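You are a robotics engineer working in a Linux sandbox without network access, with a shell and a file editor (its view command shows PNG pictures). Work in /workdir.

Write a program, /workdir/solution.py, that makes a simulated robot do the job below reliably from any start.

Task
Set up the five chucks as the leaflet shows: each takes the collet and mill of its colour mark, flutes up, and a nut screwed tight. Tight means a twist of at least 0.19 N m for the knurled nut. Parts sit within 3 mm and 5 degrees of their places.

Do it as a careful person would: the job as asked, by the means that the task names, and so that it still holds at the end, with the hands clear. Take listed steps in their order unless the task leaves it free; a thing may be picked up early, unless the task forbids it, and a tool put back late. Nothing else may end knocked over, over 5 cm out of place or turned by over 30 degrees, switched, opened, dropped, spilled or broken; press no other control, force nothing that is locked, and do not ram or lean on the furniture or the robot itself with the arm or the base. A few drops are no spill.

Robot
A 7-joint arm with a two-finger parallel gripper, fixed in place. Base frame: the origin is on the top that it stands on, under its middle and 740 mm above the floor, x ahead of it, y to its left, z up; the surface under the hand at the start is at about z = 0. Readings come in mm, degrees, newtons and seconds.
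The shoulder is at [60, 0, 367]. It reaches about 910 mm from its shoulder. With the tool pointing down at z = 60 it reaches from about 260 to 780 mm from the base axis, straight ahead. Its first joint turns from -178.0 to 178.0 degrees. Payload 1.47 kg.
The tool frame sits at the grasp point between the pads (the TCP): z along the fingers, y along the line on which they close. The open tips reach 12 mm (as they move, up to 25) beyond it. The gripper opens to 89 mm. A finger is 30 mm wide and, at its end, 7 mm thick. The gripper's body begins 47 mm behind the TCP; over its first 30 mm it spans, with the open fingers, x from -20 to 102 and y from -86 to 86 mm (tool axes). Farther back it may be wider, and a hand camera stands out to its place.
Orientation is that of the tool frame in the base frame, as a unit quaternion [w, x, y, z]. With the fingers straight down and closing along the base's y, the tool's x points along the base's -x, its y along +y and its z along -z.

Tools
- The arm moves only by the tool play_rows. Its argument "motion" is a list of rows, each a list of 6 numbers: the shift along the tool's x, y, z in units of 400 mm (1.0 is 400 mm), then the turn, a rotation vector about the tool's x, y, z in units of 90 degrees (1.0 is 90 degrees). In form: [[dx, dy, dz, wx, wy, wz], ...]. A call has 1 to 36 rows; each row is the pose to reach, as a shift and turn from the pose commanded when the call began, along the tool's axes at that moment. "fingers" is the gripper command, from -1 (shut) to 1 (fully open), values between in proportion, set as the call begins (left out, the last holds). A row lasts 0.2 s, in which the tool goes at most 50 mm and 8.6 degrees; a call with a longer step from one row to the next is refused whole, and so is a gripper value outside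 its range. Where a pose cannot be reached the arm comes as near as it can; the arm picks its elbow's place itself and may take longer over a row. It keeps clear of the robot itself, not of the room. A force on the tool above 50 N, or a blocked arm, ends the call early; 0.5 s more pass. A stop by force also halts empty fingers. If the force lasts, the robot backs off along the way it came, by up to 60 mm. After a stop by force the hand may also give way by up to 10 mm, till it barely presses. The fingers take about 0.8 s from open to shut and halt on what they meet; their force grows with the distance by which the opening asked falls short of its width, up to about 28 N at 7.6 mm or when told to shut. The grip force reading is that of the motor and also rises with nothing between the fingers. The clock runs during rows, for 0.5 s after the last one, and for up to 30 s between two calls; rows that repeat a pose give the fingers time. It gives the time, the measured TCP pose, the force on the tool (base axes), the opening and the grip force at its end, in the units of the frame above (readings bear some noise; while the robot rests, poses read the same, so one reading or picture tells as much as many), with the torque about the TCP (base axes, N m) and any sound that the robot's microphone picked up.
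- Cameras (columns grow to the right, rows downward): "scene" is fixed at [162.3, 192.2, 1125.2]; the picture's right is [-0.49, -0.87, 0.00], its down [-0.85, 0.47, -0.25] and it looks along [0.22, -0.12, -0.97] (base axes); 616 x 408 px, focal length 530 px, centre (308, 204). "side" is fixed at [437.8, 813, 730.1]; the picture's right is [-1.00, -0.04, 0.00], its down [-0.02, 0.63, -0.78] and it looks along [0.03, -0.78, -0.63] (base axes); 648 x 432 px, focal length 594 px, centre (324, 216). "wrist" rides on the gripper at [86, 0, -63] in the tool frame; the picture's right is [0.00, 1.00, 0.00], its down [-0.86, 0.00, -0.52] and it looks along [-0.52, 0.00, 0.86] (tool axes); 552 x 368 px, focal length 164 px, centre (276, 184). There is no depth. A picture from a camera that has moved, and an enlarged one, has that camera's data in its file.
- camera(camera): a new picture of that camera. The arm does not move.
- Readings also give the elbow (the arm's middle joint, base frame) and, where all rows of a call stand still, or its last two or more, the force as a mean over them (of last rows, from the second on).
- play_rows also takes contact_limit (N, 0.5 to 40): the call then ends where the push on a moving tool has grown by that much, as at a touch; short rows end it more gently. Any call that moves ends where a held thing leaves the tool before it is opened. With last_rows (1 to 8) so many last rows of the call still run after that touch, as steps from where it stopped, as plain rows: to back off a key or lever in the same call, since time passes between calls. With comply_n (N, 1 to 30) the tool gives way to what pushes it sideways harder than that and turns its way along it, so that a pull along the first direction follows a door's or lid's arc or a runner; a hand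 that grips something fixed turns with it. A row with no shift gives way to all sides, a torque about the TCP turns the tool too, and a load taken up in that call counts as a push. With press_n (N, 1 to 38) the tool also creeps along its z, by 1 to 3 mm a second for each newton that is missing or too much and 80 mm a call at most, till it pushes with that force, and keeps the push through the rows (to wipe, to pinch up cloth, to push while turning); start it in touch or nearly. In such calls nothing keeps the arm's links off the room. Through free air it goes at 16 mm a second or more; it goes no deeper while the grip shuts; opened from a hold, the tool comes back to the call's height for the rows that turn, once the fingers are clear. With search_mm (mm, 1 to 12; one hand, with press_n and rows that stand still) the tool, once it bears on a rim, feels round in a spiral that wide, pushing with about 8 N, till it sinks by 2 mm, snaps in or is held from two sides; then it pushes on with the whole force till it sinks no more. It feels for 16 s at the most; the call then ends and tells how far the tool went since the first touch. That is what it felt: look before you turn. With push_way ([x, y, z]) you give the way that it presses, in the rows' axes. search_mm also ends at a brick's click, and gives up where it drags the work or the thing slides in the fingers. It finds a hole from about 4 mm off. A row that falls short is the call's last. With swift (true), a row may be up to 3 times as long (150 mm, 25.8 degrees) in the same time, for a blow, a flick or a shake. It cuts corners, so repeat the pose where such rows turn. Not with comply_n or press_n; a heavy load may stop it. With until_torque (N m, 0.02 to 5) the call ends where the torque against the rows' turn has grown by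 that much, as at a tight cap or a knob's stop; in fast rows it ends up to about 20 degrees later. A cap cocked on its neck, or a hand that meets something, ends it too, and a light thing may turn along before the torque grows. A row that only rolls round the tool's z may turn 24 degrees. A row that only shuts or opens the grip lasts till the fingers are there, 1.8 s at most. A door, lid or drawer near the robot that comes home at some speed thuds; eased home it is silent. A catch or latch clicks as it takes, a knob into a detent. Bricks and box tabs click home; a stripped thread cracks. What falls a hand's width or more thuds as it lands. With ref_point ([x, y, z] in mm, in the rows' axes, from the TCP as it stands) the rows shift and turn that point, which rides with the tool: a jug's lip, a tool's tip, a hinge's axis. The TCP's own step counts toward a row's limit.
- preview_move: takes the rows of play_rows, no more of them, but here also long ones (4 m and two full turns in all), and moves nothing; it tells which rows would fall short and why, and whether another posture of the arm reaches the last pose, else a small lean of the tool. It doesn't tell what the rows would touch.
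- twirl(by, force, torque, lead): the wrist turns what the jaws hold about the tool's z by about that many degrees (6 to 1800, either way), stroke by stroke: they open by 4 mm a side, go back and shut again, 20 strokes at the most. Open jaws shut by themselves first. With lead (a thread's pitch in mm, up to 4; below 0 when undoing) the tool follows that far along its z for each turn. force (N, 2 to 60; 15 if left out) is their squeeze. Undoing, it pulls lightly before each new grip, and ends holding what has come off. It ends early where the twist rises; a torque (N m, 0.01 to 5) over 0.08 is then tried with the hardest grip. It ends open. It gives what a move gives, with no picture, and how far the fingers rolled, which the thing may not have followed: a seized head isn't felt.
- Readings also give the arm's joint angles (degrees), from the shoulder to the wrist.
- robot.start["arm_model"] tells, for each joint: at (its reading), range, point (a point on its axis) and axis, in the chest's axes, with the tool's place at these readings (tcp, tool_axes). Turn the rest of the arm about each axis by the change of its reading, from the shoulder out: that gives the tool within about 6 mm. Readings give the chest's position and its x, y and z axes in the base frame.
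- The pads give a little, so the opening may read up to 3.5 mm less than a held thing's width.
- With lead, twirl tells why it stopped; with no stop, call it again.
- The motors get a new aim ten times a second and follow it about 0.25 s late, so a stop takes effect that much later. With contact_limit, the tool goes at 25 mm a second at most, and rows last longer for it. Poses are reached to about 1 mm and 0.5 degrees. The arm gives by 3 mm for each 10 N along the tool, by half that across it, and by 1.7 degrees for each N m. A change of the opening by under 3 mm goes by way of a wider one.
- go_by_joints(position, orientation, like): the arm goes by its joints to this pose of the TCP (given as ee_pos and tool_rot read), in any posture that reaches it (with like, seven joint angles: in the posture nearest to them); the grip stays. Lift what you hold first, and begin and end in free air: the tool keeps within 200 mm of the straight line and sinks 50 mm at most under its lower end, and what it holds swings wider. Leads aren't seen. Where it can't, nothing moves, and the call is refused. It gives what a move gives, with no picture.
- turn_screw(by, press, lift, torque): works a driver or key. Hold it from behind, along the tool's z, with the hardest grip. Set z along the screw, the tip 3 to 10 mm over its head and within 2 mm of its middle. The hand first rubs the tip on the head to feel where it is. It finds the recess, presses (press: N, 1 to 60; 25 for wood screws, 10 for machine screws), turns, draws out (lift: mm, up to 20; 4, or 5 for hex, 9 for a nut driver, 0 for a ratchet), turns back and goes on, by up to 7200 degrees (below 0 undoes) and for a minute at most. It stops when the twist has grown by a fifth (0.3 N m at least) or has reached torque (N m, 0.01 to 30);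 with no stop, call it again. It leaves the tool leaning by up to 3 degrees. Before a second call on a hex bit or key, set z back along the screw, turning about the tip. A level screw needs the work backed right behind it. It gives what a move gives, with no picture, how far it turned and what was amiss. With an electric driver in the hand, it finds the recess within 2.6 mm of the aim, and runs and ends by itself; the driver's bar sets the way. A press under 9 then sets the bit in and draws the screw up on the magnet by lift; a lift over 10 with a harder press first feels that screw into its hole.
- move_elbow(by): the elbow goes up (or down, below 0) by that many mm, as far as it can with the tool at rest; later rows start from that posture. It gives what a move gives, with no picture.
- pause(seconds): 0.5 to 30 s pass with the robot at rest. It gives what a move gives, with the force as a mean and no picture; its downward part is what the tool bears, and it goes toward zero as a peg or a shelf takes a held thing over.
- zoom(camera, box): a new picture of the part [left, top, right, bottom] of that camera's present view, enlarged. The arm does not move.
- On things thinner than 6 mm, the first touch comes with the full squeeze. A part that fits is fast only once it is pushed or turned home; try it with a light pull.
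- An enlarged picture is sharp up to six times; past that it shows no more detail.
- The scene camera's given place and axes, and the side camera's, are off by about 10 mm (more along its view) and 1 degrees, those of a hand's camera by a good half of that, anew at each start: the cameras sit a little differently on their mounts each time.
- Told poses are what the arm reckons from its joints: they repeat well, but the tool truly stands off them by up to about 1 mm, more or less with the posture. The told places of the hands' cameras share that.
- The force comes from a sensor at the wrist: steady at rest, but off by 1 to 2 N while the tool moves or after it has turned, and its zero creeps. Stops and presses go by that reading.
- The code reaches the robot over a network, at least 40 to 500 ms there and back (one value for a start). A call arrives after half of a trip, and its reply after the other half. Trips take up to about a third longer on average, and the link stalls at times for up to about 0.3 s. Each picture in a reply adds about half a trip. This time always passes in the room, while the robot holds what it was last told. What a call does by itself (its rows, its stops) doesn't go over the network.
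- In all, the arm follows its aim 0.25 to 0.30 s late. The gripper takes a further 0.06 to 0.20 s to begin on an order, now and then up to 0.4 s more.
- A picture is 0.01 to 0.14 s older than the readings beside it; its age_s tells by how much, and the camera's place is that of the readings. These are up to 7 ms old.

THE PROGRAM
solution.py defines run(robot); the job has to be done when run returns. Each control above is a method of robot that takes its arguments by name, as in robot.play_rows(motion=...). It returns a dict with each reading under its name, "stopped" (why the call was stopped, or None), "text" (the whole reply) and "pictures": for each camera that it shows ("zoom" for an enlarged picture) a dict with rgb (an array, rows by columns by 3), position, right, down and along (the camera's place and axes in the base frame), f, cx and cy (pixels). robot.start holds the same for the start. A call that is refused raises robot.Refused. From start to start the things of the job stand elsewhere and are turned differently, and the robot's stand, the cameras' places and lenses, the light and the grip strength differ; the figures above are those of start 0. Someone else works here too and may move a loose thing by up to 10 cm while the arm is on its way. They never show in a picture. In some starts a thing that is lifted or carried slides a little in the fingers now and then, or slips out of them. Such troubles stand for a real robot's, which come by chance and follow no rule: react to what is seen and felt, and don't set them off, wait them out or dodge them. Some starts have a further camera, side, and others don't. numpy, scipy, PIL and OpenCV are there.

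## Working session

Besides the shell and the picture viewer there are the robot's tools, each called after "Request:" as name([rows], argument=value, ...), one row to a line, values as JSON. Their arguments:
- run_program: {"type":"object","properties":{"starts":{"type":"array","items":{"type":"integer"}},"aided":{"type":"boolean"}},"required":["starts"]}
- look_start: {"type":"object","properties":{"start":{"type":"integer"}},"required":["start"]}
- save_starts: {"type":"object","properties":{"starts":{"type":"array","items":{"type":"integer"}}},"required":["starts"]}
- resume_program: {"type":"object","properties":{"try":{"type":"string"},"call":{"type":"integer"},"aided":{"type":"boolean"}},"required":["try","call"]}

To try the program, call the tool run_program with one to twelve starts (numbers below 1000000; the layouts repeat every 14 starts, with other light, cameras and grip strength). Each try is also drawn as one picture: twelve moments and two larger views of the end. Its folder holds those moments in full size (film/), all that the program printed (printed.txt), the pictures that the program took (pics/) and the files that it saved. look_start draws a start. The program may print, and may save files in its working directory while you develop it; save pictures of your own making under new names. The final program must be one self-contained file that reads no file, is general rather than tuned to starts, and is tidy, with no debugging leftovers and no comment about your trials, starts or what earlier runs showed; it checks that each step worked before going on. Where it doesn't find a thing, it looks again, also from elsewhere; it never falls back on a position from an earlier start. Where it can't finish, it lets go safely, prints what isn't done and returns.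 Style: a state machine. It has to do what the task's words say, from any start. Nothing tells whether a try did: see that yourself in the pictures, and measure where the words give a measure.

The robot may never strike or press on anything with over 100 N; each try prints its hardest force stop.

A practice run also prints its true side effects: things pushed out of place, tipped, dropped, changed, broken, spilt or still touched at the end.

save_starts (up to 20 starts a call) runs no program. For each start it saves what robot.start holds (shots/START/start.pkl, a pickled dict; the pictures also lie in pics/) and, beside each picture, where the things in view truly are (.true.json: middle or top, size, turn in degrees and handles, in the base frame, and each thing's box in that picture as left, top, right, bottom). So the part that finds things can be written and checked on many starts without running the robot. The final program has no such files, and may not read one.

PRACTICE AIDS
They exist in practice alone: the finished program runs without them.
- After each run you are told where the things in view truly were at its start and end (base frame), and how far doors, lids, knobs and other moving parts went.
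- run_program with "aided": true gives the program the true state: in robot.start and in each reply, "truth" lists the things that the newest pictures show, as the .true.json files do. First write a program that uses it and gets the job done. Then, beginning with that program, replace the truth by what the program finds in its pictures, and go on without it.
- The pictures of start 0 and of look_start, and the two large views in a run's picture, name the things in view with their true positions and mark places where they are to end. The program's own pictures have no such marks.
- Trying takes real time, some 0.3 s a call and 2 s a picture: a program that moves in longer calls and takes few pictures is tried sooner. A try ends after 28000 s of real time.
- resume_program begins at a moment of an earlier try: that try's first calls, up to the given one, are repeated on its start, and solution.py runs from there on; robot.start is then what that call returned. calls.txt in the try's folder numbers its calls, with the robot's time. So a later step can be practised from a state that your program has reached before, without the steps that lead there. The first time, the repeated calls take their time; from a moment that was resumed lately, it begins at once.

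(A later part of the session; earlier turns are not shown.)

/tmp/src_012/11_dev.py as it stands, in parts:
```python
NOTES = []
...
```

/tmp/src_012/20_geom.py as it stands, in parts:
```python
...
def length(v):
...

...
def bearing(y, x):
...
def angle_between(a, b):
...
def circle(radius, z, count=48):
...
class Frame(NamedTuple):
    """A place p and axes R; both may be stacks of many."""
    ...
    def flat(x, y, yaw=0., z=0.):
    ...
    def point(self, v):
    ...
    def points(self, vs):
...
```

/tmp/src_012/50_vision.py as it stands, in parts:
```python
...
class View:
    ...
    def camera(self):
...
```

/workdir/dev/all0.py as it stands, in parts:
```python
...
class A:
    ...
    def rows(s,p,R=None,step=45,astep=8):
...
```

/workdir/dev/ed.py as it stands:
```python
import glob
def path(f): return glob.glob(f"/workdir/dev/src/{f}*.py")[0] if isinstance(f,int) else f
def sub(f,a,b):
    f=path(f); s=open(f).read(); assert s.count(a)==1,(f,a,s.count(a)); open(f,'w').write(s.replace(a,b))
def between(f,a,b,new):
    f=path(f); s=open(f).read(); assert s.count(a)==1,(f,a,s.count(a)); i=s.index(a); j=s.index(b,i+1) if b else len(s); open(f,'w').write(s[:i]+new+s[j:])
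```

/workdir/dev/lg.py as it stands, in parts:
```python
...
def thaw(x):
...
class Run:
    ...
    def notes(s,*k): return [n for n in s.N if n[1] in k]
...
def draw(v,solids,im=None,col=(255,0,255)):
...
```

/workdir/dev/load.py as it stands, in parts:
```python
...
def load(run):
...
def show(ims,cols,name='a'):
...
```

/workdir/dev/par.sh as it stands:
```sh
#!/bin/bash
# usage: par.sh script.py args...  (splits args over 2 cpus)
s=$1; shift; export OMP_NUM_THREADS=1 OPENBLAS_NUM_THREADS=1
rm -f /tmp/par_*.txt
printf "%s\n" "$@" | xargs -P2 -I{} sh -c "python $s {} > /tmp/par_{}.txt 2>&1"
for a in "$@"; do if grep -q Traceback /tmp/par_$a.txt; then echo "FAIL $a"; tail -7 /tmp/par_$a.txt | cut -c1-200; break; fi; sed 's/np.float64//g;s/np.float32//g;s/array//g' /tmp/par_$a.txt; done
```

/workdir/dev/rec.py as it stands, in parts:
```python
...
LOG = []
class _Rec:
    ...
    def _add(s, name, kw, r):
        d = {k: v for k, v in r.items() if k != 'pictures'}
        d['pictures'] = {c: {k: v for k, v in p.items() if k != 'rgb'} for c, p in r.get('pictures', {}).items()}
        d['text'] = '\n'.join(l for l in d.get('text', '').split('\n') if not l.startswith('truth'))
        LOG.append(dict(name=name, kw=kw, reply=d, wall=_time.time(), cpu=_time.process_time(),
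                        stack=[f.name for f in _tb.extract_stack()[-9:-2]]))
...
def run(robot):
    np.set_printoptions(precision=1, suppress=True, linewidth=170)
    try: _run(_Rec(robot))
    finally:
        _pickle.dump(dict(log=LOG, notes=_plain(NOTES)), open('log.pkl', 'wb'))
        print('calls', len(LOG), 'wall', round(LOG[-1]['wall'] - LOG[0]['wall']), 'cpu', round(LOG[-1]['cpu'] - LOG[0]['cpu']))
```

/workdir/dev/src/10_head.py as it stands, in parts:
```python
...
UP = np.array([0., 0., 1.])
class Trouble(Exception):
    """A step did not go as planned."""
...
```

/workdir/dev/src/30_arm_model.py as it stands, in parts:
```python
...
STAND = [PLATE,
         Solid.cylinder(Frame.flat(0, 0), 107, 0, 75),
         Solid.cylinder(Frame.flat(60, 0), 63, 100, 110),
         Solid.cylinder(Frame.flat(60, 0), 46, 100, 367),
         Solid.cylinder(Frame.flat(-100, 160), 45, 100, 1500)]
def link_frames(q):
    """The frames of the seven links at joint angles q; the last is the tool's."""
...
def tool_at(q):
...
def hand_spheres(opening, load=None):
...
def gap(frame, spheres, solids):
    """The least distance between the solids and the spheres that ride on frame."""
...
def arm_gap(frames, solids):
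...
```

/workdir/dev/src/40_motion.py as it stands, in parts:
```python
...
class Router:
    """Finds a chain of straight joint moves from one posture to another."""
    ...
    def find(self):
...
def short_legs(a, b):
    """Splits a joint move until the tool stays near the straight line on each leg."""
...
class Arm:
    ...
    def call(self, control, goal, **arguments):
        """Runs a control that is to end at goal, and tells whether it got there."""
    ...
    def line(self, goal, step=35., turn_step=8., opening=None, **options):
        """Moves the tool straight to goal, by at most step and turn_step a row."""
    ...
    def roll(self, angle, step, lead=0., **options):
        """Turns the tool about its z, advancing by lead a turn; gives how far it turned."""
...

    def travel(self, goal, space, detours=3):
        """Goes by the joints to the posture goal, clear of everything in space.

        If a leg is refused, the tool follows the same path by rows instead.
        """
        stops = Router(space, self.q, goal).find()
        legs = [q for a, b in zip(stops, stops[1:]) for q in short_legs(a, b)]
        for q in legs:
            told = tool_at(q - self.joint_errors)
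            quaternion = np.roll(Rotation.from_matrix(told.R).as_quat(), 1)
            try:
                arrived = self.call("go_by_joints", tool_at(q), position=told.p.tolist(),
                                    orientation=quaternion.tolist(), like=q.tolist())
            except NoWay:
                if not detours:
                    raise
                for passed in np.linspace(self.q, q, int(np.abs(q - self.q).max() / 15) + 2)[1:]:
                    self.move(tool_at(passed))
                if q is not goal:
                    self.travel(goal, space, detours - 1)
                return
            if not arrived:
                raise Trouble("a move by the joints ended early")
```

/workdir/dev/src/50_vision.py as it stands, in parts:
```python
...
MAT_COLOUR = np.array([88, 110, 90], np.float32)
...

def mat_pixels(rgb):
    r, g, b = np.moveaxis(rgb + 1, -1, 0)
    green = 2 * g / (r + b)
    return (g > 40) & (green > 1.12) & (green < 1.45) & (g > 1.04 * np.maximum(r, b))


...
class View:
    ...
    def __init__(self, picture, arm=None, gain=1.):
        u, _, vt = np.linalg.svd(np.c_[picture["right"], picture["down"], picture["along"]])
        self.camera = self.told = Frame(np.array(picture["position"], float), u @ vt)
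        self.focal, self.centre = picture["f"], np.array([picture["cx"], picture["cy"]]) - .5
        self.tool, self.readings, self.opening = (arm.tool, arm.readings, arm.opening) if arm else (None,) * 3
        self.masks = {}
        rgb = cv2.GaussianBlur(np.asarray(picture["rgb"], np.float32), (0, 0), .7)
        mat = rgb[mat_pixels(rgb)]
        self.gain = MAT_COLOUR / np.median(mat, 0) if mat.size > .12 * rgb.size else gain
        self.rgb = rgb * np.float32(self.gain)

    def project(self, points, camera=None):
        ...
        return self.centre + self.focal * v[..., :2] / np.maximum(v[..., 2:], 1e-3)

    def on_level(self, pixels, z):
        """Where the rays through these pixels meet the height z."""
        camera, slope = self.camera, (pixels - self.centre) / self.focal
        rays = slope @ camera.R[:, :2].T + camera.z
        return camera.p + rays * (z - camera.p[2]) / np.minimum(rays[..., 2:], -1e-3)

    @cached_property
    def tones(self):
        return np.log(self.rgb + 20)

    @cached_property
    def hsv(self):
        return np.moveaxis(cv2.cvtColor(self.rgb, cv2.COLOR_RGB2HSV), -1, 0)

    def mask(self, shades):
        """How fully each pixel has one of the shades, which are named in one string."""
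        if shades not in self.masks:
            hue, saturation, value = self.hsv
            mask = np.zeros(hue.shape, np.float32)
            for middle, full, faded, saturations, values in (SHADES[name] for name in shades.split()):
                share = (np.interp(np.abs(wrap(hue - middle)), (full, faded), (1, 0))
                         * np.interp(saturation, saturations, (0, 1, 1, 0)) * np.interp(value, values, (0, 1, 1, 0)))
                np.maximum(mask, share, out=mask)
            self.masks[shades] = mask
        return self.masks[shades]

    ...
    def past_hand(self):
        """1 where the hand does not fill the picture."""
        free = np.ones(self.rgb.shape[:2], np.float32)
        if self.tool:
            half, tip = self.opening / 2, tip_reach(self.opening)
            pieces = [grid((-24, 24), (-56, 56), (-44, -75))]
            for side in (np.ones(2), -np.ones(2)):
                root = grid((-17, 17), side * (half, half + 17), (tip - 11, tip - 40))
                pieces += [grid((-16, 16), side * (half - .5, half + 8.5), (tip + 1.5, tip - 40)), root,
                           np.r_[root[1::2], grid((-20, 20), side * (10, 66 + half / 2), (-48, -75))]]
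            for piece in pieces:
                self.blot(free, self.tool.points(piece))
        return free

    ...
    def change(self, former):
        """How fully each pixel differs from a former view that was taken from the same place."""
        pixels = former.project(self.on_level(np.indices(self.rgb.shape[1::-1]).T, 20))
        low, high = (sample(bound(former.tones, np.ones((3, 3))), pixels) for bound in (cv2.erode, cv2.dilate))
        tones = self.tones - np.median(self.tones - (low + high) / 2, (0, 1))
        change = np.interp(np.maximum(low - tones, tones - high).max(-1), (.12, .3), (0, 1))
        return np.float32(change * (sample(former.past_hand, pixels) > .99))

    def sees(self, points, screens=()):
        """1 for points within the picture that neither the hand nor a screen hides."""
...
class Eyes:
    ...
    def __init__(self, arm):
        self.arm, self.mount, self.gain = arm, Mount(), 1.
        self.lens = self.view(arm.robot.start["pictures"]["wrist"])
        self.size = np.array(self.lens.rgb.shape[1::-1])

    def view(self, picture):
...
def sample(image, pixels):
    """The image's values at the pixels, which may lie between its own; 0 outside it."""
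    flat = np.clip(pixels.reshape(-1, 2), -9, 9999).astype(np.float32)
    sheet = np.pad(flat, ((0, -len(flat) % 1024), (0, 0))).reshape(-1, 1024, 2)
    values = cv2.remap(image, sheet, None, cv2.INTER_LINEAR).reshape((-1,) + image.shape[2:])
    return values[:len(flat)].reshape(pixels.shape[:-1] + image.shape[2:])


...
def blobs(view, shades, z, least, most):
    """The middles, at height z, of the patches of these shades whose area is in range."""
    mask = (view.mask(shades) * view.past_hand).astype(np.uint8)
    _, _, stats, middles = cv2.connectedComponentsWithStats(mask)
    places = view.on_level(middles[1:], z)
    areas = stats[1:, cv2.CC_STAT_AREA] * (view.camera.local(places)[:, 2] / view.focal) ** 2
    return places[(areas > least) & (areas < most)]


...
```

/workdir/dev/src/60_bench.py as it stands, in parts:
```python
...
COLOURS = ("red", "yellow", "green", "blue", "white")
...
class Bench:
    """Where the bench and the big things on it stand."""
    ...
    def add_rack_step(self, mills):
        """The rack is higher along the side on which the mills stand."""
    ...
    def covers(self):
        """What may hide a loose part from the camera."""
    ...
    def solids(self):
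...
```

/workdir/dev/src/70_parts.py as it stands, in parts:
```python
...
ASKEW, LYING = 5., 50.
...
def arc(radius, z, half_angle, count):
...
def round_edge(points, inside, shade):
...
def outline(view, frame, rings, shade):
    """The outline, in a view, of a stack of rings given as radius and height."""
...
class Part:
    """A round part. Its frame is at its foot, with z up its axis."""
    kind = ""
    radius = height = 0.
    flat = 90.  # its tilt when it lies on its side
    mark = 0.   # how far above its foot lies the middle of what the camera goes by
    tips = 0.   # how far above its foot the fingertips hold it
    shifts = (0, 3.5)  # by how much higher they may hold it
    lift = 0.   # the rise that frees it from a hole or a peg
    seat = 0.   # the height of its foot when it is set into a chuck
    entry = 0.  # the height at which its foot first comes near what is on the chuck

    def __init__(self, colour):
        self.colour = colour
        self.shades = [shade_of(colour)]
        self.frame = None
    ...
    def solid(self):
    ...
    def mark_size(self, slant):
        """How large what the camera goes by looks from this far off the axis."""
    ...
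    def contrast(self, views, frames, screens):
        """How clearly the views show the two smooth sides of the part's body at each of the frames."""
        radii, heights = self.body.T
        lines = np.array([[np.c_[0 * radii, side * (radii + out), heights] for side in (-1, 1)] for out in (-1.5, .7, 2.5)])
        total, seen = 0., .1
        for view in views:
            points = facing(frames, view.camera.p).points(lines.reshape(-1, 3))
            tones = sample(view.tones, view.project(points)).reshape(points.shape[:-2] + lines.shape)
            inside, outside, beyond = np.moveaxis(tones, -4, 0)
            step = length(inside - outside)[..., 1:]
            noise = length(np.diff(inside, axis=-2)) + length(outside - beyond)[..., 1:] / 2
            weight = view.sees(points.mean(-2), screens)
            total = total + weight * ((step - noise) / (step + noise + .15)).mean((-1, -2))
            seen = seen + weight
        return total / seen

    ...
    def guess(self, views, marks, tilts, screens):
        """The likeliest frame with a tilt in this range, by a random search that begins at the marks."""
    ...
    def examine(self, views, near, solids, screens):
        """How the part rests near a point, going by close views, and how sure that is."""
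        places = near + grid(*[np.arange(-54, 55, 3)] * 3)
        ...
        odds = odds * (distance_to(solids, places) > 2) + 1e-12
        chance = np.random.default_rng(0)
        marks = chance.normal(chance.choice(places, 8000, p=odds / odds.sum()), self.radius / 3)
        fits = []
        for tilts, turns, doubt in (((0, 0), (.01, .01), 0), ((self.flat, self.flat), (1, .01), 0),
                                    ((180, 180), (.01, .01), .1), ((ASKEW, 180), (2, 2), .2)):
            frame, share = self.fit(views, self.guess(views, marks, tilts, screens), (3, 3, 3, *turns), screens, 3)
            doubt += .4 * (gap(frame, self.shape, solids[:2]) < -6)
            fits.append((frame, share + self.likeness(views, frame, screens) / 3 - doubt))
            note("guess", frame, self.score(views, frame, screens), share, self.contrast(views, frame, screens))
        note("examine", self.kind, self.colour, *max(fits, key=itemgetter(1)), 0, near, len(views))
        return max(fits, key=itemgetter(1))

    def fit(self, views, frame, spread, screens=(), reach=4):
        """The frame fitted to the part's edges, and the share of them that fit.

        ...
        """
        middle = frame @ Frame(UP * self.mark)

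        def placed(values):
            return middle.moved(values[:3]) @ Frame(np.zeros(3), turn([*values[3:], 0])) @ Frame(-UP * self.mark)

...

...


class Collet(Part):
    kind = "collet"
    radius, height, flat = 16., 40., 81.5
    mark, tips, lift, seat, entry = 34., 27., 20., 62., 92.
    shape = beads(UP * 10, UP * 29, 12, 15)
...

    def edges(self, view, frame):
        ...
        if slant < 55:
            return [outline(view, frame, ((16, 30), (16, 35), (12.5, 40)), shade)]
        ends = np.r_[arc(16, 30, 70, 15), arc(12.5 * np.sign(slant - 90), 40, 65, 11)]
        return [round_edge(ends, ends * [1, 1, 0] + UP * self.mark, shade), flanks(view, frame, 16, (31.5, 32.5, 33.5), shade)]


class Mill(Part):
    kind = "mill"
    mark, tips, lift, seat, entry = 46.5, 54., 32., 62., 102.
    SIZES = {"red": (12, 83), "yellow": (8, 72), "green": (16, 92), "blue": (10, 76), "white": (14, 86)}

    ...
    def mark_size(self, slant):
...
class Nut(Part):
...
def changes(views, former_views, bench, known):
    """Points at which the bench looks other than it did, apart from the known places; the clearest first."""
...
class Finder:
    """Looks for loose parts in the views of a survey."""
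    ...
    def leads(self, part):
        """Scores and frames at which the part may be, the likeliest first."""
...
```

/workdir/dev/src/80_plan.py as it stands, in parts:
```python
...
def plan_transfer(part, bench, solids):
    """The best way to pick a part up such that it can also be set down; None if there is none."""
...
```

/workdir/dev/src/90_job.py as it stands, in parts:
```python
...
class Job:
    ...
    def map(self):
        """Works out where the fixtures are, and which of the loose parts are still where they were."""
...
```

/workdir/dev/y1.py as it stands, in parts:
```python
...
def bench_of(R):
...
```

View /workdir/view/a.png

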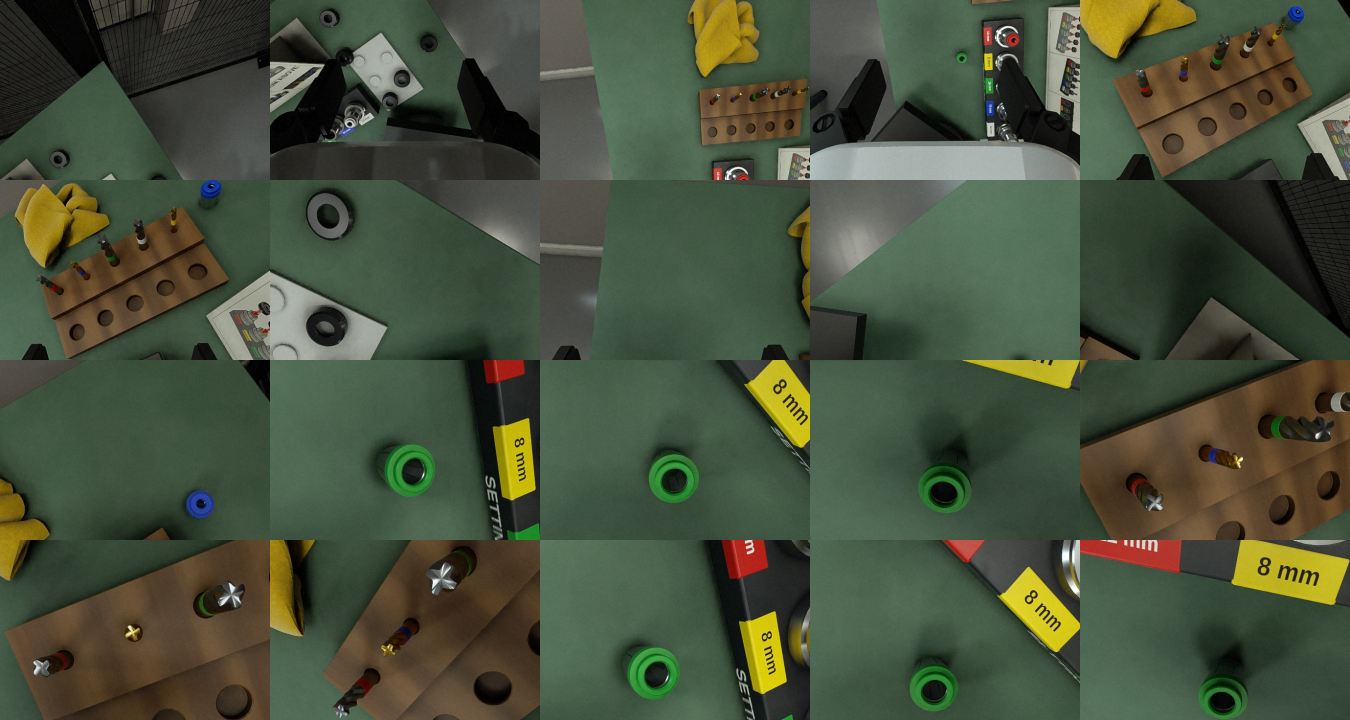

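```bash
cd /workdir/dev; free -m; cat /sys/fs/cgroup/memory.max /sys/fs/cgroup/memory.peak /sys/fs/cgroup/memory.events 2>/dev/null; dmesg 2>/dev/null | tail -3; python - <<'E'
from load import *
from collections import Counter
print(Counter(cv2.imread(f).shape for f in sorted(glob.glob('/workdir/runs/014_start127/pics/*.png'))).most_common(5))
E
```

```text
               total        used        free      shared  buff/cache   available
Mem:            3984         350        3568          13         293        3634
Swap:              0           0           0
[((368, 552, 3), 81), ((408, 616, 3), 1), ((432, 648, 3), 1)]
```

```bash
cd /workdir/dev; python - <<'E'
from ed import *
sub(50,'''        self.masks = {}
        rgb = cv2.GaussianBlur(np.asarray(picture["rgb"], np.float32), (0, 0), .7)
        mat = rgb[mat_pixels(rgb)]
        self.gain = MAT_COLOUR / np.median(mat, 0) if mat.size > .12 * rgb.size else gain
        self.rgb = rgb * np.float32(self.gain)
''','''        self.raw, self.gain, self.masks = np.asarray(picture["rgb"], np.uint8), 1., {}
        mat = self.rgb[mat_pixels(self.rgb)]
        self.gain = MAT_COLOUR / np.median(mat, 0) if mat.size > .12 * self.raw.size else gain

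    @property
    def rgb(self):
        return cv2.GaussianBlur(np.float32(self.raw), (0, 0), .7) * np.float32(self.gain)
''')
between(50,'''    @cached_property
    def tones(self):''','''    def mask(self, shades):''','')
sub(50,'''hue, saturation, value = self.hsv
''','''hue, saturation, value = cv2.split(cv2.cvtColor(self.rgb, cv2.COLOR_RGB2HSV))
''')
sub(50,'''"""How fully each pixel has one of the shades, which are named in one string."""''','''"""How fully each pixel has one of the shades, which are named in one string; in bytes."""''')
sub(50,'self.masks[shades] = mask\n','self.masks[shades] = np.uint8(255 * mask + .5)\n')
sub(50,'''"""1 where the hand does not fill the picture."""
        free = np.ones(self.rgb.shape[:2], np.float32)''','''"""A mask of where the hand does not fill the picture."""
        free = np.full(self.raw.shape[:2], 255, np.uint8)''')
sub(50,'np.indices(self.rgb.shape[1::-1])','np.indices(self.raw.shape[1::-1])')
sub(50,'bound(former.tones, np.ones','bound(tones_of(former.rgb), np.ones')
sub(50,'''        tones = self.tones - np.median(self.tones - (low + high) / 2, (0, 1))
''','''        tones = tones_of(self.rgb)
        tones -= np.median(tones - (low + high) / 2, (0, 1))
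''')
sub(50,'''def mat_pixels(rgb):''','''def tones_of(rgb):
    return np.log(rgb + 20)


def mat_pixels(rgb):''')
sub(50,'self.lens.rgb.shape','self.lens.raw.shape')
sub(50,'''"""The image's values at the pixels, which may lie between its own; 0 outside it."""''','''"""The image's values at the pixels, which may lie between its own; 0 outside it, 1 for a full byte."""''')
sub(50,'''    return values[:len(flat)].reshape(pixels.shape[:-1] + image.shape[2:])''','''    values = values[:len(flat)].reshape(pixels.shape[:-1] + image.shape[2:])
    return values / np.float32(255) if image.dtype == np.uint8 else values''')
sub(50,'mask = (view.mask(shades) * view.past_hand).astype(np.uint8)','mask = (view.mask(shades) & view.past_hand) // 255')
sub(70,'tones = sample(view.tones, view.project(points)).reshape','tones = tones_of(sample(view.rgb, view.project(points))).reshape')
between(40,'    def travel(self, goal, space, detours=3):',None,'''    def go_by_joints(self, goal):
        """Goes to a posture; a move that is refused is made in halves, and at last by rows."""
        told = tool_at(goal - self.joint_errors)
        quaternion = np.roll(Rotation.from_matrix(told.R).as_quat(), 1)
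        try:
            arrived = self.call("go_by_joints", tool_at(goal), position=told.p.tolist(),
                                orientation=quaternion.tolist(), like=goal.tolist())
        except NoWay:
            if np.abs(goal - self.q).max() > 12:
                return self.go_by_halves(goal)
            arrived = self.line(tool_at(goal))
        if not arrived:
            raise Trouble("a move by the joints ended early")

    def travel(self, goal, space):
        """Goes to the posture goal, clear of everything in space."""
        stops = Router(space, self.q, goal).find()
        for a, b in zip(stops, stops[1:]):
            for q in short_legs(a, b):
                self.go_by_joints(q)


''')
between(40,'    def go_by_joints(self, goal):','    def travel','''    def go_by_joints(self, start, goal):
        """Goes from one posture to the next; a move that is refused is made in halves, and at last by rows."""
        told = tool_at(goal - self.joint_errors)
        quaternion = np.roll(Rotation.from_matrix(told.R).as_quat(), 1)
        try:
            return self.call("go_by_joints", tool_at(goal), position=told.p.tolist(),
                             orientation=quaternion.tolist(), like=goal.tolist())
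        except NoWay:
            if np.abs(goal - start).max() < 12:
                return self.line(tool_at(goal))
            return self.go_by_joints(start, (start + goal) / 2) and self.go_by_joints((start + goal) / 2, goal)

''')
sub(40,'''                self.go_by_joints(q)
''','''                if not self.go_by_joints(self.q, q):
                    raise Trouble("a move by the joints ended early")
''')
sub('rec.py',"'cpu', round(LOG[-1]['cpu'] - LOG[0]['cpu']))","'cpu', round(LOG[-1]['cpu'] - LOG[0]['cpu']), 'MB', LOG[-1]['mb'])")
sub('rec.py',"cpu=_time.process_time(),","cpu=_time.process_time(), mb=__import__('resource').getrusage(0).ru_maxrss // 1024,")
E
grep -n "mask(\|past_hand\|\.rgb" src/[6-9]*.py | cut -c1-140
cat > m1.py <<'E'
from y1 import *
import resource
def mb(t): print(t,resource.getrusage(0).ru_maxrss//1024,round(time.process_time(),1))
mb('imp'); R=Run('013_124'); mb('run'); 
S=R.notes('state'); i1=[n[0] for n in S if n[2]=='CHOOSE'][0]
W,V=[R.view(k) for k in range(i1) if R.L[k]['name']=='camera'],[R.view(k) for k in range(i1) if R.L[k]['name']=='zoom']; mb(len(V))
B=Bench(W,V); mb('bench'); F=Finder(V,B)
for K in (Collet,Mill,Nut):
    for c in COLOURS: F.leads(K(c))
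mb('finder'); changes(V,V,B,[]); mb('changes')
p=Nut('red'); p.frame=Frame.flat(138,-152,z=8); plan_transfer(p,B,B.solids()+STAND); mb('plan')
p=Mill('red'); p.frame=Frame.flat(500,-150,z=0); plan_transfer(p,B,B.solids()+STAND); mb('plan')
p.examine(V[-3:],np.array([500.,100,20]),B.solids(),B.covers()); mb('exam')
E
python m1.py
```

```text
src/60_bench.py:64:        seen = sample(mat_pixels(view.rgb).astype(np.float32), view.project(points)) > .5
src/70_parts.py:123:            within, around = (np.array([sample(view.mask(shade), at).mean(-1) for shade in self.shades]) for at in pixel
src/70_parts.py:180:            tones = tones_of(sample(view.rgb, view.project(points))).reshape(points.shape[:-2] + lines.shape)
imp 97 0.7
run 121 0.9
21 134 1.6
bench 188 14.8
finder 199 59.1
changes 230 63.6
plan 230 74.5
plan 230 75.3
exam 268 79.7
```

```bash
cd /workdir/dev; cat > x3.py <<'E'
# re-runs every close look of a run and compares with the truth -> /tmp/ex_<run>.pkl
from y1 import *
s=sys.argv[1]; R=Run(s)
try: B=pickle.load(open(f'/tmp/B_{s}.pkl','rb'))
except Exception:
    import lg
    B=bench_of(R); B.add_rack_step([x[2].p for x in R.notes('found')[0][2] if x[0]=='mill' and x[2]])
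    for c in (Bench,Frame,Solid): c.__module__='lg'
    pickle.dump(B,open(f'/tmp/B_{s}.pkl','wb'))
out=[]; seen=[]
for n in R.notes('examine'):
    if len(n)<9: continue
    i,_,kind,col,_,_,_,near,nv=n; p=dict(collet=Collet,mill=Mill,nut=Nut)[kind](col)
    idx=[k for k in range(i) if 'pic' in R.L[k]][-nv:]
    key=np.r_[near,hash((kind,col if kind!='nut' else 0))%1000*100]
    if sum(length(key-o)<12 for o in seen)>=1: continue
    seen.append(key)
    T=[t for k in idx for t in R.L[k]['reply']['truth'] if kind in t['name'] and (kind=='nut' or t['name'].startswith(col))]
    del NOTES[:]; t0=time.time(); V=[R.view(k) for k in idx]
    fr,su=p.examine(V,near,B.solids()+STAND,B.covers())
    t=min(T,key=lambda t:length(fr.point(UP*p.height/2)-t['centre']),default=None)
    out.append(dict(s=s,i=i,idx=idx,kind=kind,col=col,near=near,fr=(fr.p,fr.R),su=su,t=t,dt=time.time()-t0,
        e=t and length(fr.point(UP*p.height/2)-t['centre']),de=t and abs(angle_between(fr.z,UP)-t['tilt']),dn=min([length(near-t['centre']) for t in T],default=999),
        g=[m[3:] for m in NOTES if m[1]=='guess' and m[2] is fr][0]))
pickle.dump(out,open(f'/tmp/ex_{s}.pkl','wb'))
E
cat > x4.py <<'E'
from lg import *
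D=sum((pickle.load(open(f,'rb')) for f in sorted(glob.glob('/tmp/ex_*.pkl'))),[])
for kind in ('collet','mill','nut'):
    K=[d for d in D if d['kind']==kind]; ok=[d for d in K if d['t'] and d['e']<4 and d['de']<8]; bad=[d for d in K if not any(d is o for o in ok)]
    print(kind,len(ok),'ok',np.sort([d['su'] for d in ok]).round(2).tolist(),'\n  bad',np.sort([d['su'] for d in bad])[-8:].round(2).tolist(),len(bad),'dt %.1f'%np.mean([d['dt'] for d in K]))
    for d in [d for d in ok if d['su']<float(sys.argv[1])]+[d for d in bad if d['su']>.6 or d['dn']<60]:
        print('   ',d['s'],d['i'],d['col'],'su %.2f'%d['su'],np.round(d['g'],2).tolist(),'dn %d'%d['dn'],d['t'] and ('e %.1f'%d['e'],int(d['de']),d['t']['centre'],d['t']['tilt']))
E
time ./par.sh x3.py 014_135 014_131 014_126 014_137 014_128 013_124; python x4.py .95
```

```text
collet 12 ok [0.79, 0.88, 0.93, 0.94, 1.0, 1.06, 1.08, 1.09, 1.1, 1.12, 1.21, 1.25] 
  bad [0.24, 0.28, 0.33, 0.33, 0.36, 0.49, 0.52, 0.55] 14 dt 3.1
    014_126 199 white su 0.79 [0.29, 0.75, -0.18] dn 7 ('e 0.3', 0, [460.0, -23.0, 14.0], 82)
    014_126 229 white su 0.88 [0.52, 0.75, -0.14] dn 45 ('e 0.1', 0, [482.0, -51.0, 14.0], 82)
    014_126 276 white su 0.93 [0.41, 0.78, 0.02] dn 12 ('e 0.5', 0, [482.0, -51.0, 14.0], 82)
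    014_126 288 white su 0.94 [0.45, 0.79, -0.0] dn 20 ('e 0.2', 0, [482.0, -51.0, 14.0], 82)
    014_131 147 white su 0.52 [0.75, 0.29, -0.07] dn 53 ('e 8.9', 34, [457.0, 144.0, 100.0], 35)
    014_131 193 white su 0.55 [0.77, 0.34, -0.16] dn 10 ('e 8.4', 34, [457.0, 144.0, 100.0], 35)
mill 10 ok [0.74, 0.97, 1.03, 1.06, 1.13, 1.14, 1.18, 1.18, 1.23, 1.26] 
  bad [0.15, 0.2, 0.49, 0.64, 0.72] 5 dt 3.5
    014_135 258 blue su 0.74 [0.95, 0.42, 0.03] dn 8 ('e 2.0', 0, [628.0, 263.0, 43.0], 0)
    014_126 564 yellow su 0.49 [0.67, 0.24, 0.08] dn 9 ('e 38.9', 89, [630.0, 35.0, 4.0], 90)
    014_135 199 blue su 0.72 [1.0, 0.34, 0.14] dn 450 ('e 470.8', 89, [628.0, 263.0, 43.0], 0)
    014_137 318 green su 0.64 [0.62, 0.44, -0.01] dn 183 ('e 230.5', 0, [487.0, -79.0, 8.0], 90)
nut 14 ok [0.83, 0.89, 0.89, 0.95, 1.04, 1.06, 1.09, 1.1, 1.13, 1.16, 1.16, 1.18, 1.2, 1.23] 
  bad [0.22, 0.24, 0.25, 0.27, 0.29, 0.32, 0.37, 0.54] 15 dt 2.6
    014_135 672 yellow su 0.83 [0.79, 0.71, 0.16] dn 17 ('e 0.9', 0, [204.0, -207.0, 22.0], 6)
    014_135 750 green su 0.89 [0.9, 0.73, 0.18] dn 4 ('e 0.6', 0, [204.0, -207.0, 22.0], 6)
    014_135 903 white su 0.95 [0.62, 0.68, 0.19] dn 0 ('e 0.2', 0, [151.0, -197.0, 19.0], 0)
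    014_135 959 green su 0.89 [0.62, 0.67, 0.04] dn 26 ('e 0.2', 0, [151.0, -197.0, 19.0], 0)
real	2m15.133s
user	4m14.337s
sys	0m8.902s
```

```bash
cd /workdir/dev; cat > x5.py <<'E'
from lg import *
ims=[]
for a in sys.argv[1:]:
    s,i=a.split('@'); R=Run(s); d=[d for d in pickle.load(open(f'/tmp/ex_{s}.pkl','rb')) if d['i']==int(i)][0]
    p=dict(collet=Collet,mill=Mill,nut=Nut)[d['kind']](d['col']); p.frame=Frame(*d['fr'])
    for k in (d['idx']*3)[:3]: ims.append(cv2.resize(draw(R.view(k),[p.solid()]),(450,300),interpolation=cv2.INTER_AREA))
show(ims,3)
E
python x5.py 014_126@564 014_135@258 014_135@199; python - <<'E'
from lg import *
for d in sorted(glob.glob('/workdir/runs/01[34]_start*/log.pkl')):
    N=thaw(pickle.load(open(d,'rb'))['notes']); l=[n for n in N if n[1]=='lead'][:15]
    print(d[-11:-8],[(n[2][0]+n[3][0],round(float(n[4]),2)) for n in l if n[4]<.7])
E
```

```text
121 [('mb', 0.64)]
122 [('mr', 0.7), ('mg', 0.69), ('mb', 0.6), ('nw', 0.62)]
123 [('nw', 0.67)]
124 [('mb', 0.69)]
126 [('nw', 0.67)]
128 [('mb', 0.66), ('nb', 0.67), ('nw', 0.62)]
131 [('mb', 0.66)]
135 []
137 [('mb', 0.64), ('nw', 0.7)]
```

View /workdir/view/a.png

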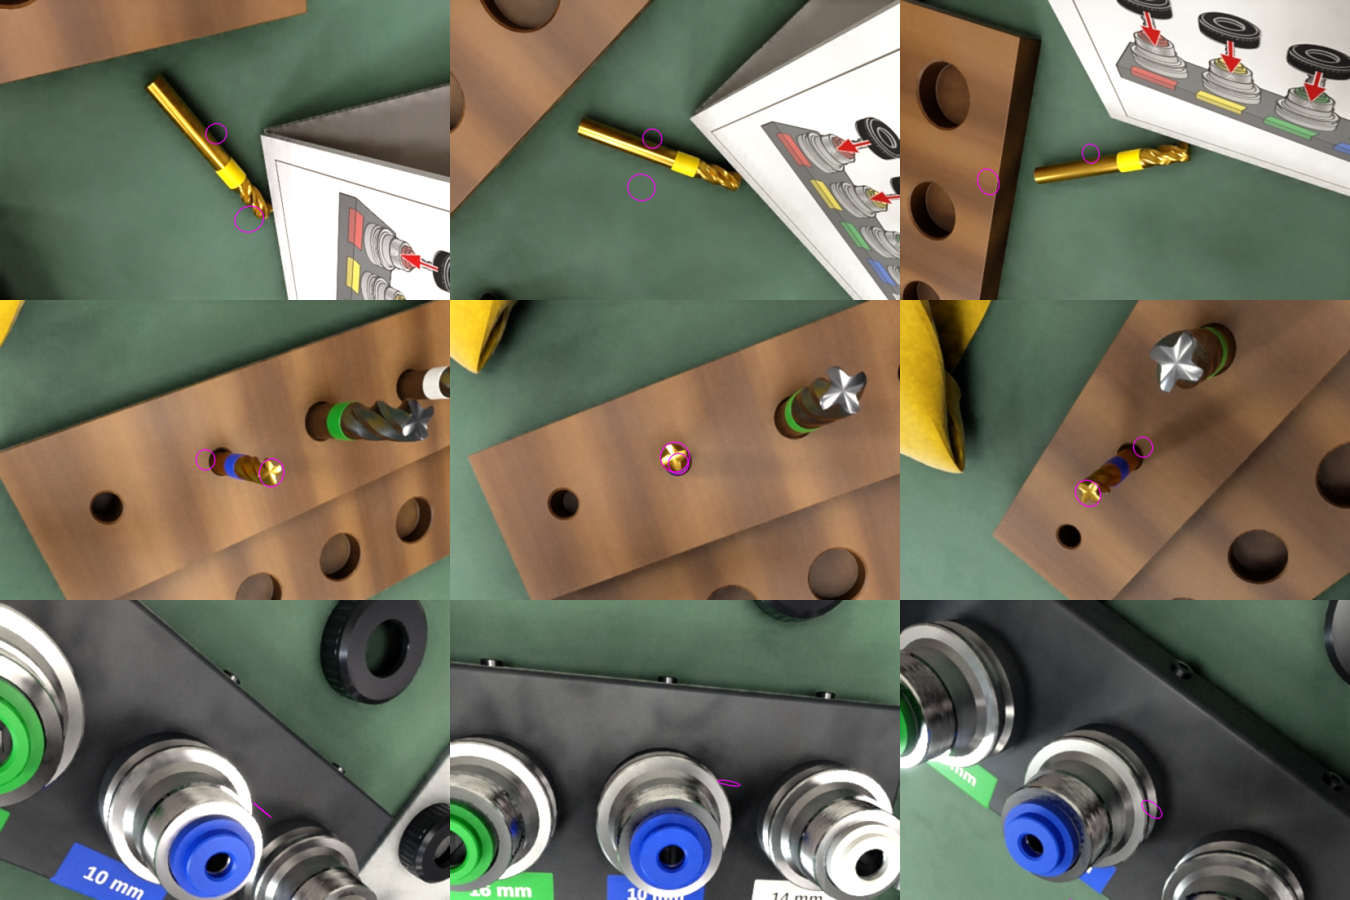

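```bash
cd /workdir/dev; cat > x6.py <<'E'
from lg import *
from trc import fmt
def case(a):
    s,i=a.split('@'); R=Run(s); d=[d for d in pickle.load(open(f'/tmp/ex_{s}.pkl','rb')) if d['i']==int(i)][0]; B=pickle.load(open(f'/tmp/B_{s}.pkl','rb'))
    return dict(collet=Collet,mill=Mill,nut=Nut)[d['kind']](d['col']),[R.view(k) for k in d['idx']],B,d
if __name__=='__main__':
  for a in sys.argv[1:]:
    p,V,B,d=case(a); del NOTES[:]; p.examine(V,d['near'],B.solids()+STAND,B.covers())
    for n in NOTES: print(*map(fmt,n[1:]))
E
python x6.py 014_126@564; python - <<'E'
from x6 import *
p,V,B,d=case('014_126@564'); ims=[]
c=np.array(d['t']['centre'])
print([v.sees(c+circle(10,0,6),B.covers()) for v in V])
for v in V[:2]:
    u=v.project(c).astype(int); sl=np.s_[u[1]-70:u[1]+70,u[0]-90:u[0]+90]
    h=cv2.cvtColor(v.rgb,cv2.COLOR_RGB2HSV)
    for im in (v.rgb.clip(0,255).astype(np.uint8),v.mask('yellow'),np.clip((h[...,0]-35)*10,0,255).astype(np.uint8)): ims.append(cv2.resize(im[sl],None,fx=2,fy=2))
show(ims,3)
E
```

```text
guess [637.5, 38.9, 6.0]/0 0.67 0.24 0.08
guess [640.9, -19.8, 10.5]/90 0.00 0.27 0.00
guess [628.8, 15.3, 85.6]/179 0.47 0.25 0.18
guess [630.5, 45.5, -20.4]/23 0.68 0.37 0.31
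examine mill yellow [637.5, 38.9, 6.0]/0 0.49 0 [626, 28, 10] 3
[array([1., 1., 1., 1., 0., 0.], dtype=float32), array([1., 1., 1., 1., 0., 0.], dtype=float32), array([0., 1., 1., 1., 0., 0.], dtype=float32)]
```

View /workdir/view/a.png

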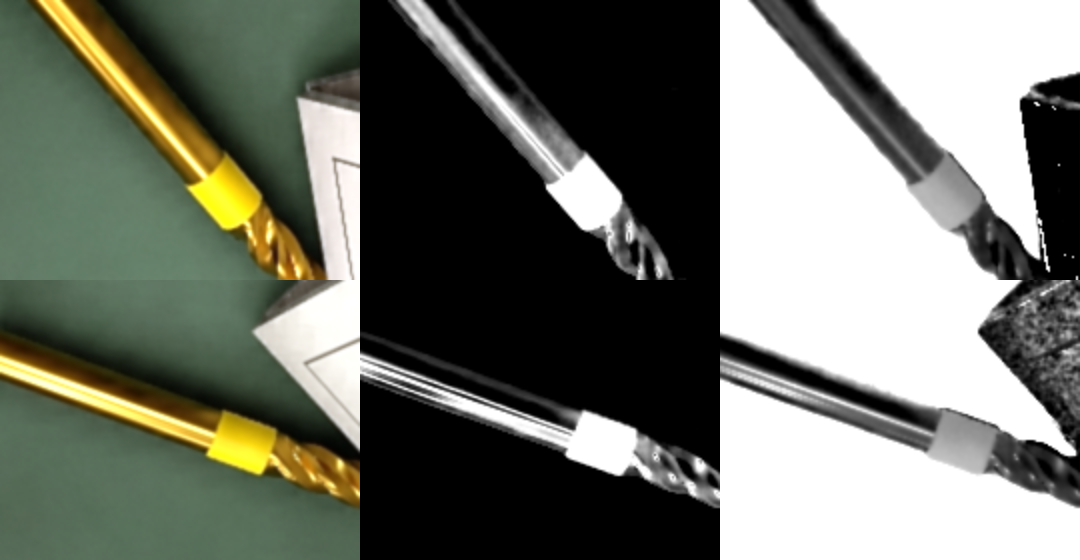

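```bash
cd /workdir/dev; python - <<'E'
from x6 import *
p,V,B,d=case('014_126@564')
show([cv2.resize(draw(v,B.leaflet[:2]+B.rack),(450,300),interpolation=cv2.INTER_AREA) for v in V],3)
def yaw(f): return round(bearing(f.R[1,0],f.R[0,0]),1)
print('offline',B.leaflet[1].frame.p,yaw(B.leaflet[1].frame))
for d in sorted(glob.glob('/workdir/runs/01[1-4]_start*/log.pkl'),key=lambda d:int(d[-11:-8])%14):
    N=thaw(pickle.load(open(d,'rb'))['notes'])
    print(int(d[-11:-8])%14,d[-11:-8],[(*n[3][0].p[:2].round().astype(int).tolist(),float(yaw(n[3][0]))) for n in N if n[1]=='bench'][:4],[float(n[3]) for n in N if n[1]=='leaflet fit'][1:5])
E
```

```text
offline [ 560.7 -185.1    0. ] -131.9
0 112 [(560, -184, -131.8), (565, -188, -131.2), (565, -188, -131.2), (565, -188, -131.2)] [0.51, 0.56, 0.58, 0.57]
0 126 [(560, -185, -131.9), (569, -196, -134.0), (570, -195, -134.0), (570, -195, -133.9)] [0.58, 0.64, 0.62, 0.6]
1 113 [(546, -164, -134.7), (546, -164, -134.5), (546, -164, -135.0), (546, -164, -134.5)] [0.38, 0.31, 0.37, 0.32]
2 128 [(360, -502, -179.4)] [0.55]
2 114 [(361, -502, -179.3), (361, -501, -179.2), (361, -501, -179.2), (361, -502, -179.4)] [0.6, 0.65, 0.69, 0.62]
3 101 [(565, -177, -134.9), (564, -177, -135.1), (565, -177, -135.0)] [0.43, 0.4, 0.39]
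4 102 [(586, -138, -136.1)] [0.41]
5 131 [(544, -165, -137.2), (545, -165, -137.0), (544, -165, -137.0), (545, -165, -136.9)] [0.56, 0.44, 0.45, 0.45]
5 117 [(544, -167, -137.4), (544, -166, -137.4), (544, -167, -137.3), (544, -167, -137.3)] [0.7, 0.61, 0.61, 0.59]
6 118 [(598, -124, -133.7), (601, -129, -135.6), (602, -129, -135.5), (602, -129, -135.5)] [0.49, 0.43, 0.39, 0.48]
7 119 [(603, -128, -136.3), (603, -128, -136.1), (603, -127, -136.2), (603, -127, -136.2)] [0.46, 0.42, 0.44, 0.45]
8 106 [(502, -329, -90.0), (502, -329, -89.8)] [0.53, 0.62]
9 121 [(565, -171, -138.7)] [0.5]
9 135 [(566, -170, -138.4), (566, -170, -138.3), (567, -171, -138.3), (567, -171, -138.4)] [0.47, 0.34, 0.33, 0.36]
10 122 [(547, -164, -135.3)] [0.42]
11 137 [(550, -164, -134.9), (550, -164, -134.8), (551, -167, -135.0)] [0.45, 0.49, 0.49]
11 123 [(550, -165, -134.8)] [0.53]
12 124 [(575, -121, -134.6)] [0.44]
13 111 [(381, -482, 177.9)] [0.51]
```

View /workdir/view/a.png

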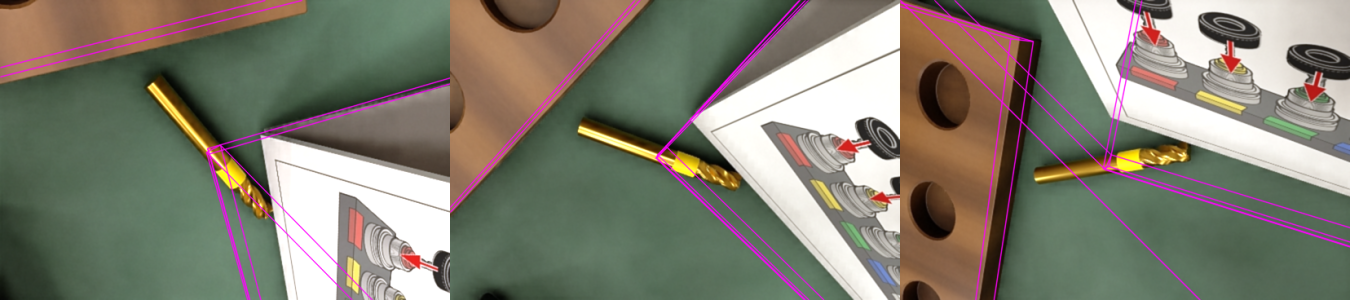

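```bash
cd /workdir/dev; python - <<'E'
from x6 import *
R=Run('014_126'); B=pickle.load(open('/tmp/B_014_126.pkl','rb'))
print([n[0] for n in R.notes('bench')])
for i in range(1,240):
    qs=np.linspace(R.L[i-1]['q'],R.L[i]['q'],8); F=link_frames(qs)
    g=gap(F[6],hand_spheres(R.L[i]['opening']),B.leaflet).min(); a=arm_gap(F,B.leaflet).min()
    if min(g,a)<6: print(i,R.L[i]['name'],R.L[i]['stack'][-4:],round(g),round(a),R.L[i]['reply'].get('force'))
E
python trc.py 014_126 80 240 red-t,white-t trouble | grep -v '^$'
```

```text
[34, 165, 251, 538]
88 trouble CARRY the collet red has left the fingers (on purpose)
  T 91 red-topped collet [511, 44, 14, 82]
  T 91 white-topped collet [612, 166, 25, 0]
110 trouble NUDGE the hand cannot get round the collet red
  T 115 red-topped collet [525, 20, 14, 82]
136 trouble CARRY the collet white has left the fingers (on purpose)
  T 139 white-topped collet [460, -23, 14, 82]
219 trouble NUDGE the hand cannot get round the collet white
  T 223 white-topped collet [482, -51, 14, 82]
```

```bash
cd /workdir/dev; python - <<'E'
from x6 import *
ims=[]
R=Run('013_121')
for n in [n for n in R.notes('held') if n[2]=='collet']:
    v=R.view(n[0]-1); f=n[5]; r=Mill.SIZES[n[3]][0]/2
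    im=cv2.resize(v.rgb.clip(0,255).astype(np.uint8),None,fx=2,fy=2,interpolation=cv2.INTER_CUBIC)
    for rad,z in ((r+2,40),(r+.5,38),(r+.5,30),(12.5,40)):
        for u in v.project(f.points(circle(rad,z,24))): cv2.circle(im,tuple(np.int32(u*2+1)),1,(255,0,255) if z!=38 else (0,255,255),-1)
    u=(2*v.project(f.point(UP*35))).astype(int); im=np.pad(im,((300,300),(300,300),(0,0))); ims.append(im[u[1]+100:u[1]+500,u[0]+80:u[0]+520])
show(ims,3)
E
```

```text
(no output)
```

View /workdir/view/a.png

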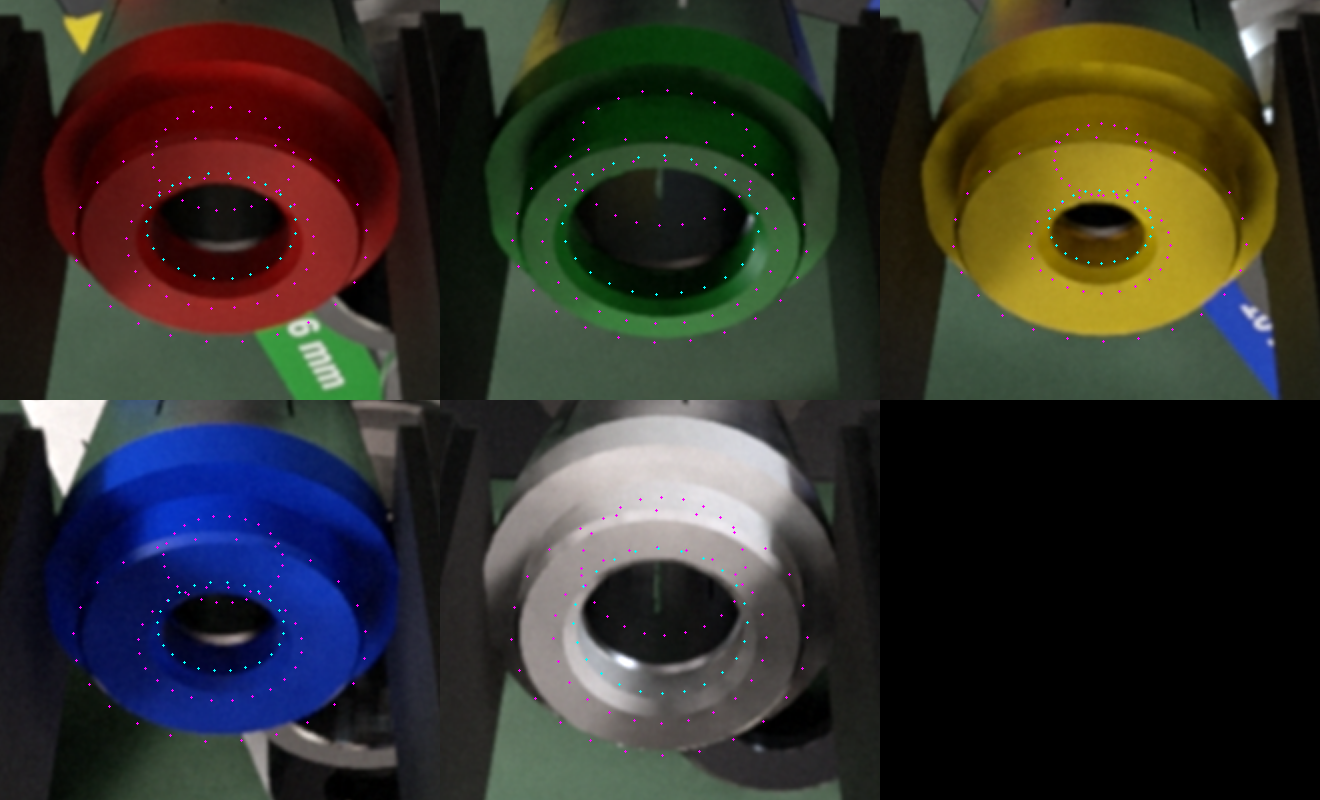

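```bash
cd /workdir/dev; python - <<'E'
from ed import *
sub(70,'''            return [outline(view, frame, ((16, 30), (16, 35), (12.5, 40)), shade)]
        ends = np.r_[arc(16, 30, 70, 15), arc(12.5 * np''','''            bore = arc(Mill.SIZES[self.colour][0] / 2 + .5, 39.5, 60, 15)
            return [outline(view, frame, ((16, 30), (16, 35), (12, 40)), shade), round_edge(bore, bore * [2, 2, 1], shade)]
        ends = np.r_[arc(16, 30, 70, 15), arc(12 * np''')
between(70,'''        fits = []
        for tilts, turns, doubt''','''            fits.append''','''        fits = []
        for tilts, turns, doubt in (((0, 0), (.01, .01), 0), ((self.flat, self.flat), (1, .01), 0),
                                    ((180, 180), (.01, .01), .1), ((ASKEW, 180), (self.wobble,) * 2, .2)):
            frame = self.guess(views, marks, tilts, screens)
            for _ in range(2):
                frame, share = self.fit(views, frame, (3, 3, 3, *turns), screens, 3)
            doubt += .4 * (gap(frame, self.shape, solids[:2 if abs(frame.z[2]) > .6 else 12]) < -6)
''')
sub(70,'''    flat = 90.  # its tilt when it lies on its side
''','''    flat = 90.  # its tilt when it lies on its side
    wobble = 2.  # how far off a guess at its tilt may be
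    sure = .75  # how well a close look must fit to leave no doubt
''')
sub(70,'''    radius, height, flat = 16., 40., 81.5
''','''    radius, height, flat, wobble = 16., 40., 81.5, 15.
''')
sub(70,'''    mark, tips, lift, seat, entry = 46.5, 54., 32., 62., 102.
''','''    sure = .92
    mark, tips, lift, seat, entry = 46.5, 54., 32., 62., 102.
''')
sub(70,'''        middle = frame @ Frame(UP * self.mark)

''','''        middle = frame @ Frame(UP * self.mark)
        views = [view for view in views if self.mark_size(angle_between(view.camera.p - middle.p, frame.z)) > 3] or views

''')
E
python x6.py 014_131@147 014_131@193 014_135@258 014_135@199
```

```text
guess [448.1, 143.2, 80.5]/0 0.75 0.25 -0.07
guess [450.3, 114.2, 107.7]/81 0.55 0.17 -0.17
guess [448.3, 142.2, 138.1]/179 0.66 0.22 0.01
guess [477.1, 139.2, 119.1]/114 0.32 0.28 -0.24
examine collet white [448.1, 143.2, 80.5]/0 0.48 0 [417, 140, 64] 3
guess [448.6, 142.8, 79.9]/0 0.77 0.26 -0.15
guess [455.4, 114.7, 107.8]/81 0.50 0.15 -0.07
guess [449.2, 142.3, 137.6]/179 0.58 0.21 0.06
guess [459.4, 138.5, 80.6]/19 0.76 0.31 0.01
examine collet white [448.6, 142.8, 79.9]/0 0.47 0 [454, 144, 110] 3
guess [627.8, 262.9, 6.9]/0 0.95 0.61 0.03
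guess [646.9, 220.9, 28.9]/89 0.42 0.12 0.00
guess [627.8, 262.9, 100.0]/179 0.95 0.61 0.24
guess [627.7, 262.3, 100.0]/179 0.95 0.61 0.24
examine mill blue [627.8, 262.9, 6.9]/0 0.94 0 [628, 263, 52] 3
guess [258.2, -29.3, 27.8]/0 -0.17 0.21 0.21
guess [288.0, -63.5, 62.4]/89 1.00 0.34 0.11
guess [254.2, -24.3, 114.0]/179 0.87 0.25 0.00
guess [265.1, -34.7, 26.1]/11 -0.12 0.29 0.20
examine mill blue [288.0, -63.5, 62.4]/89 0.71 0 [307, -52, 64] 3
```

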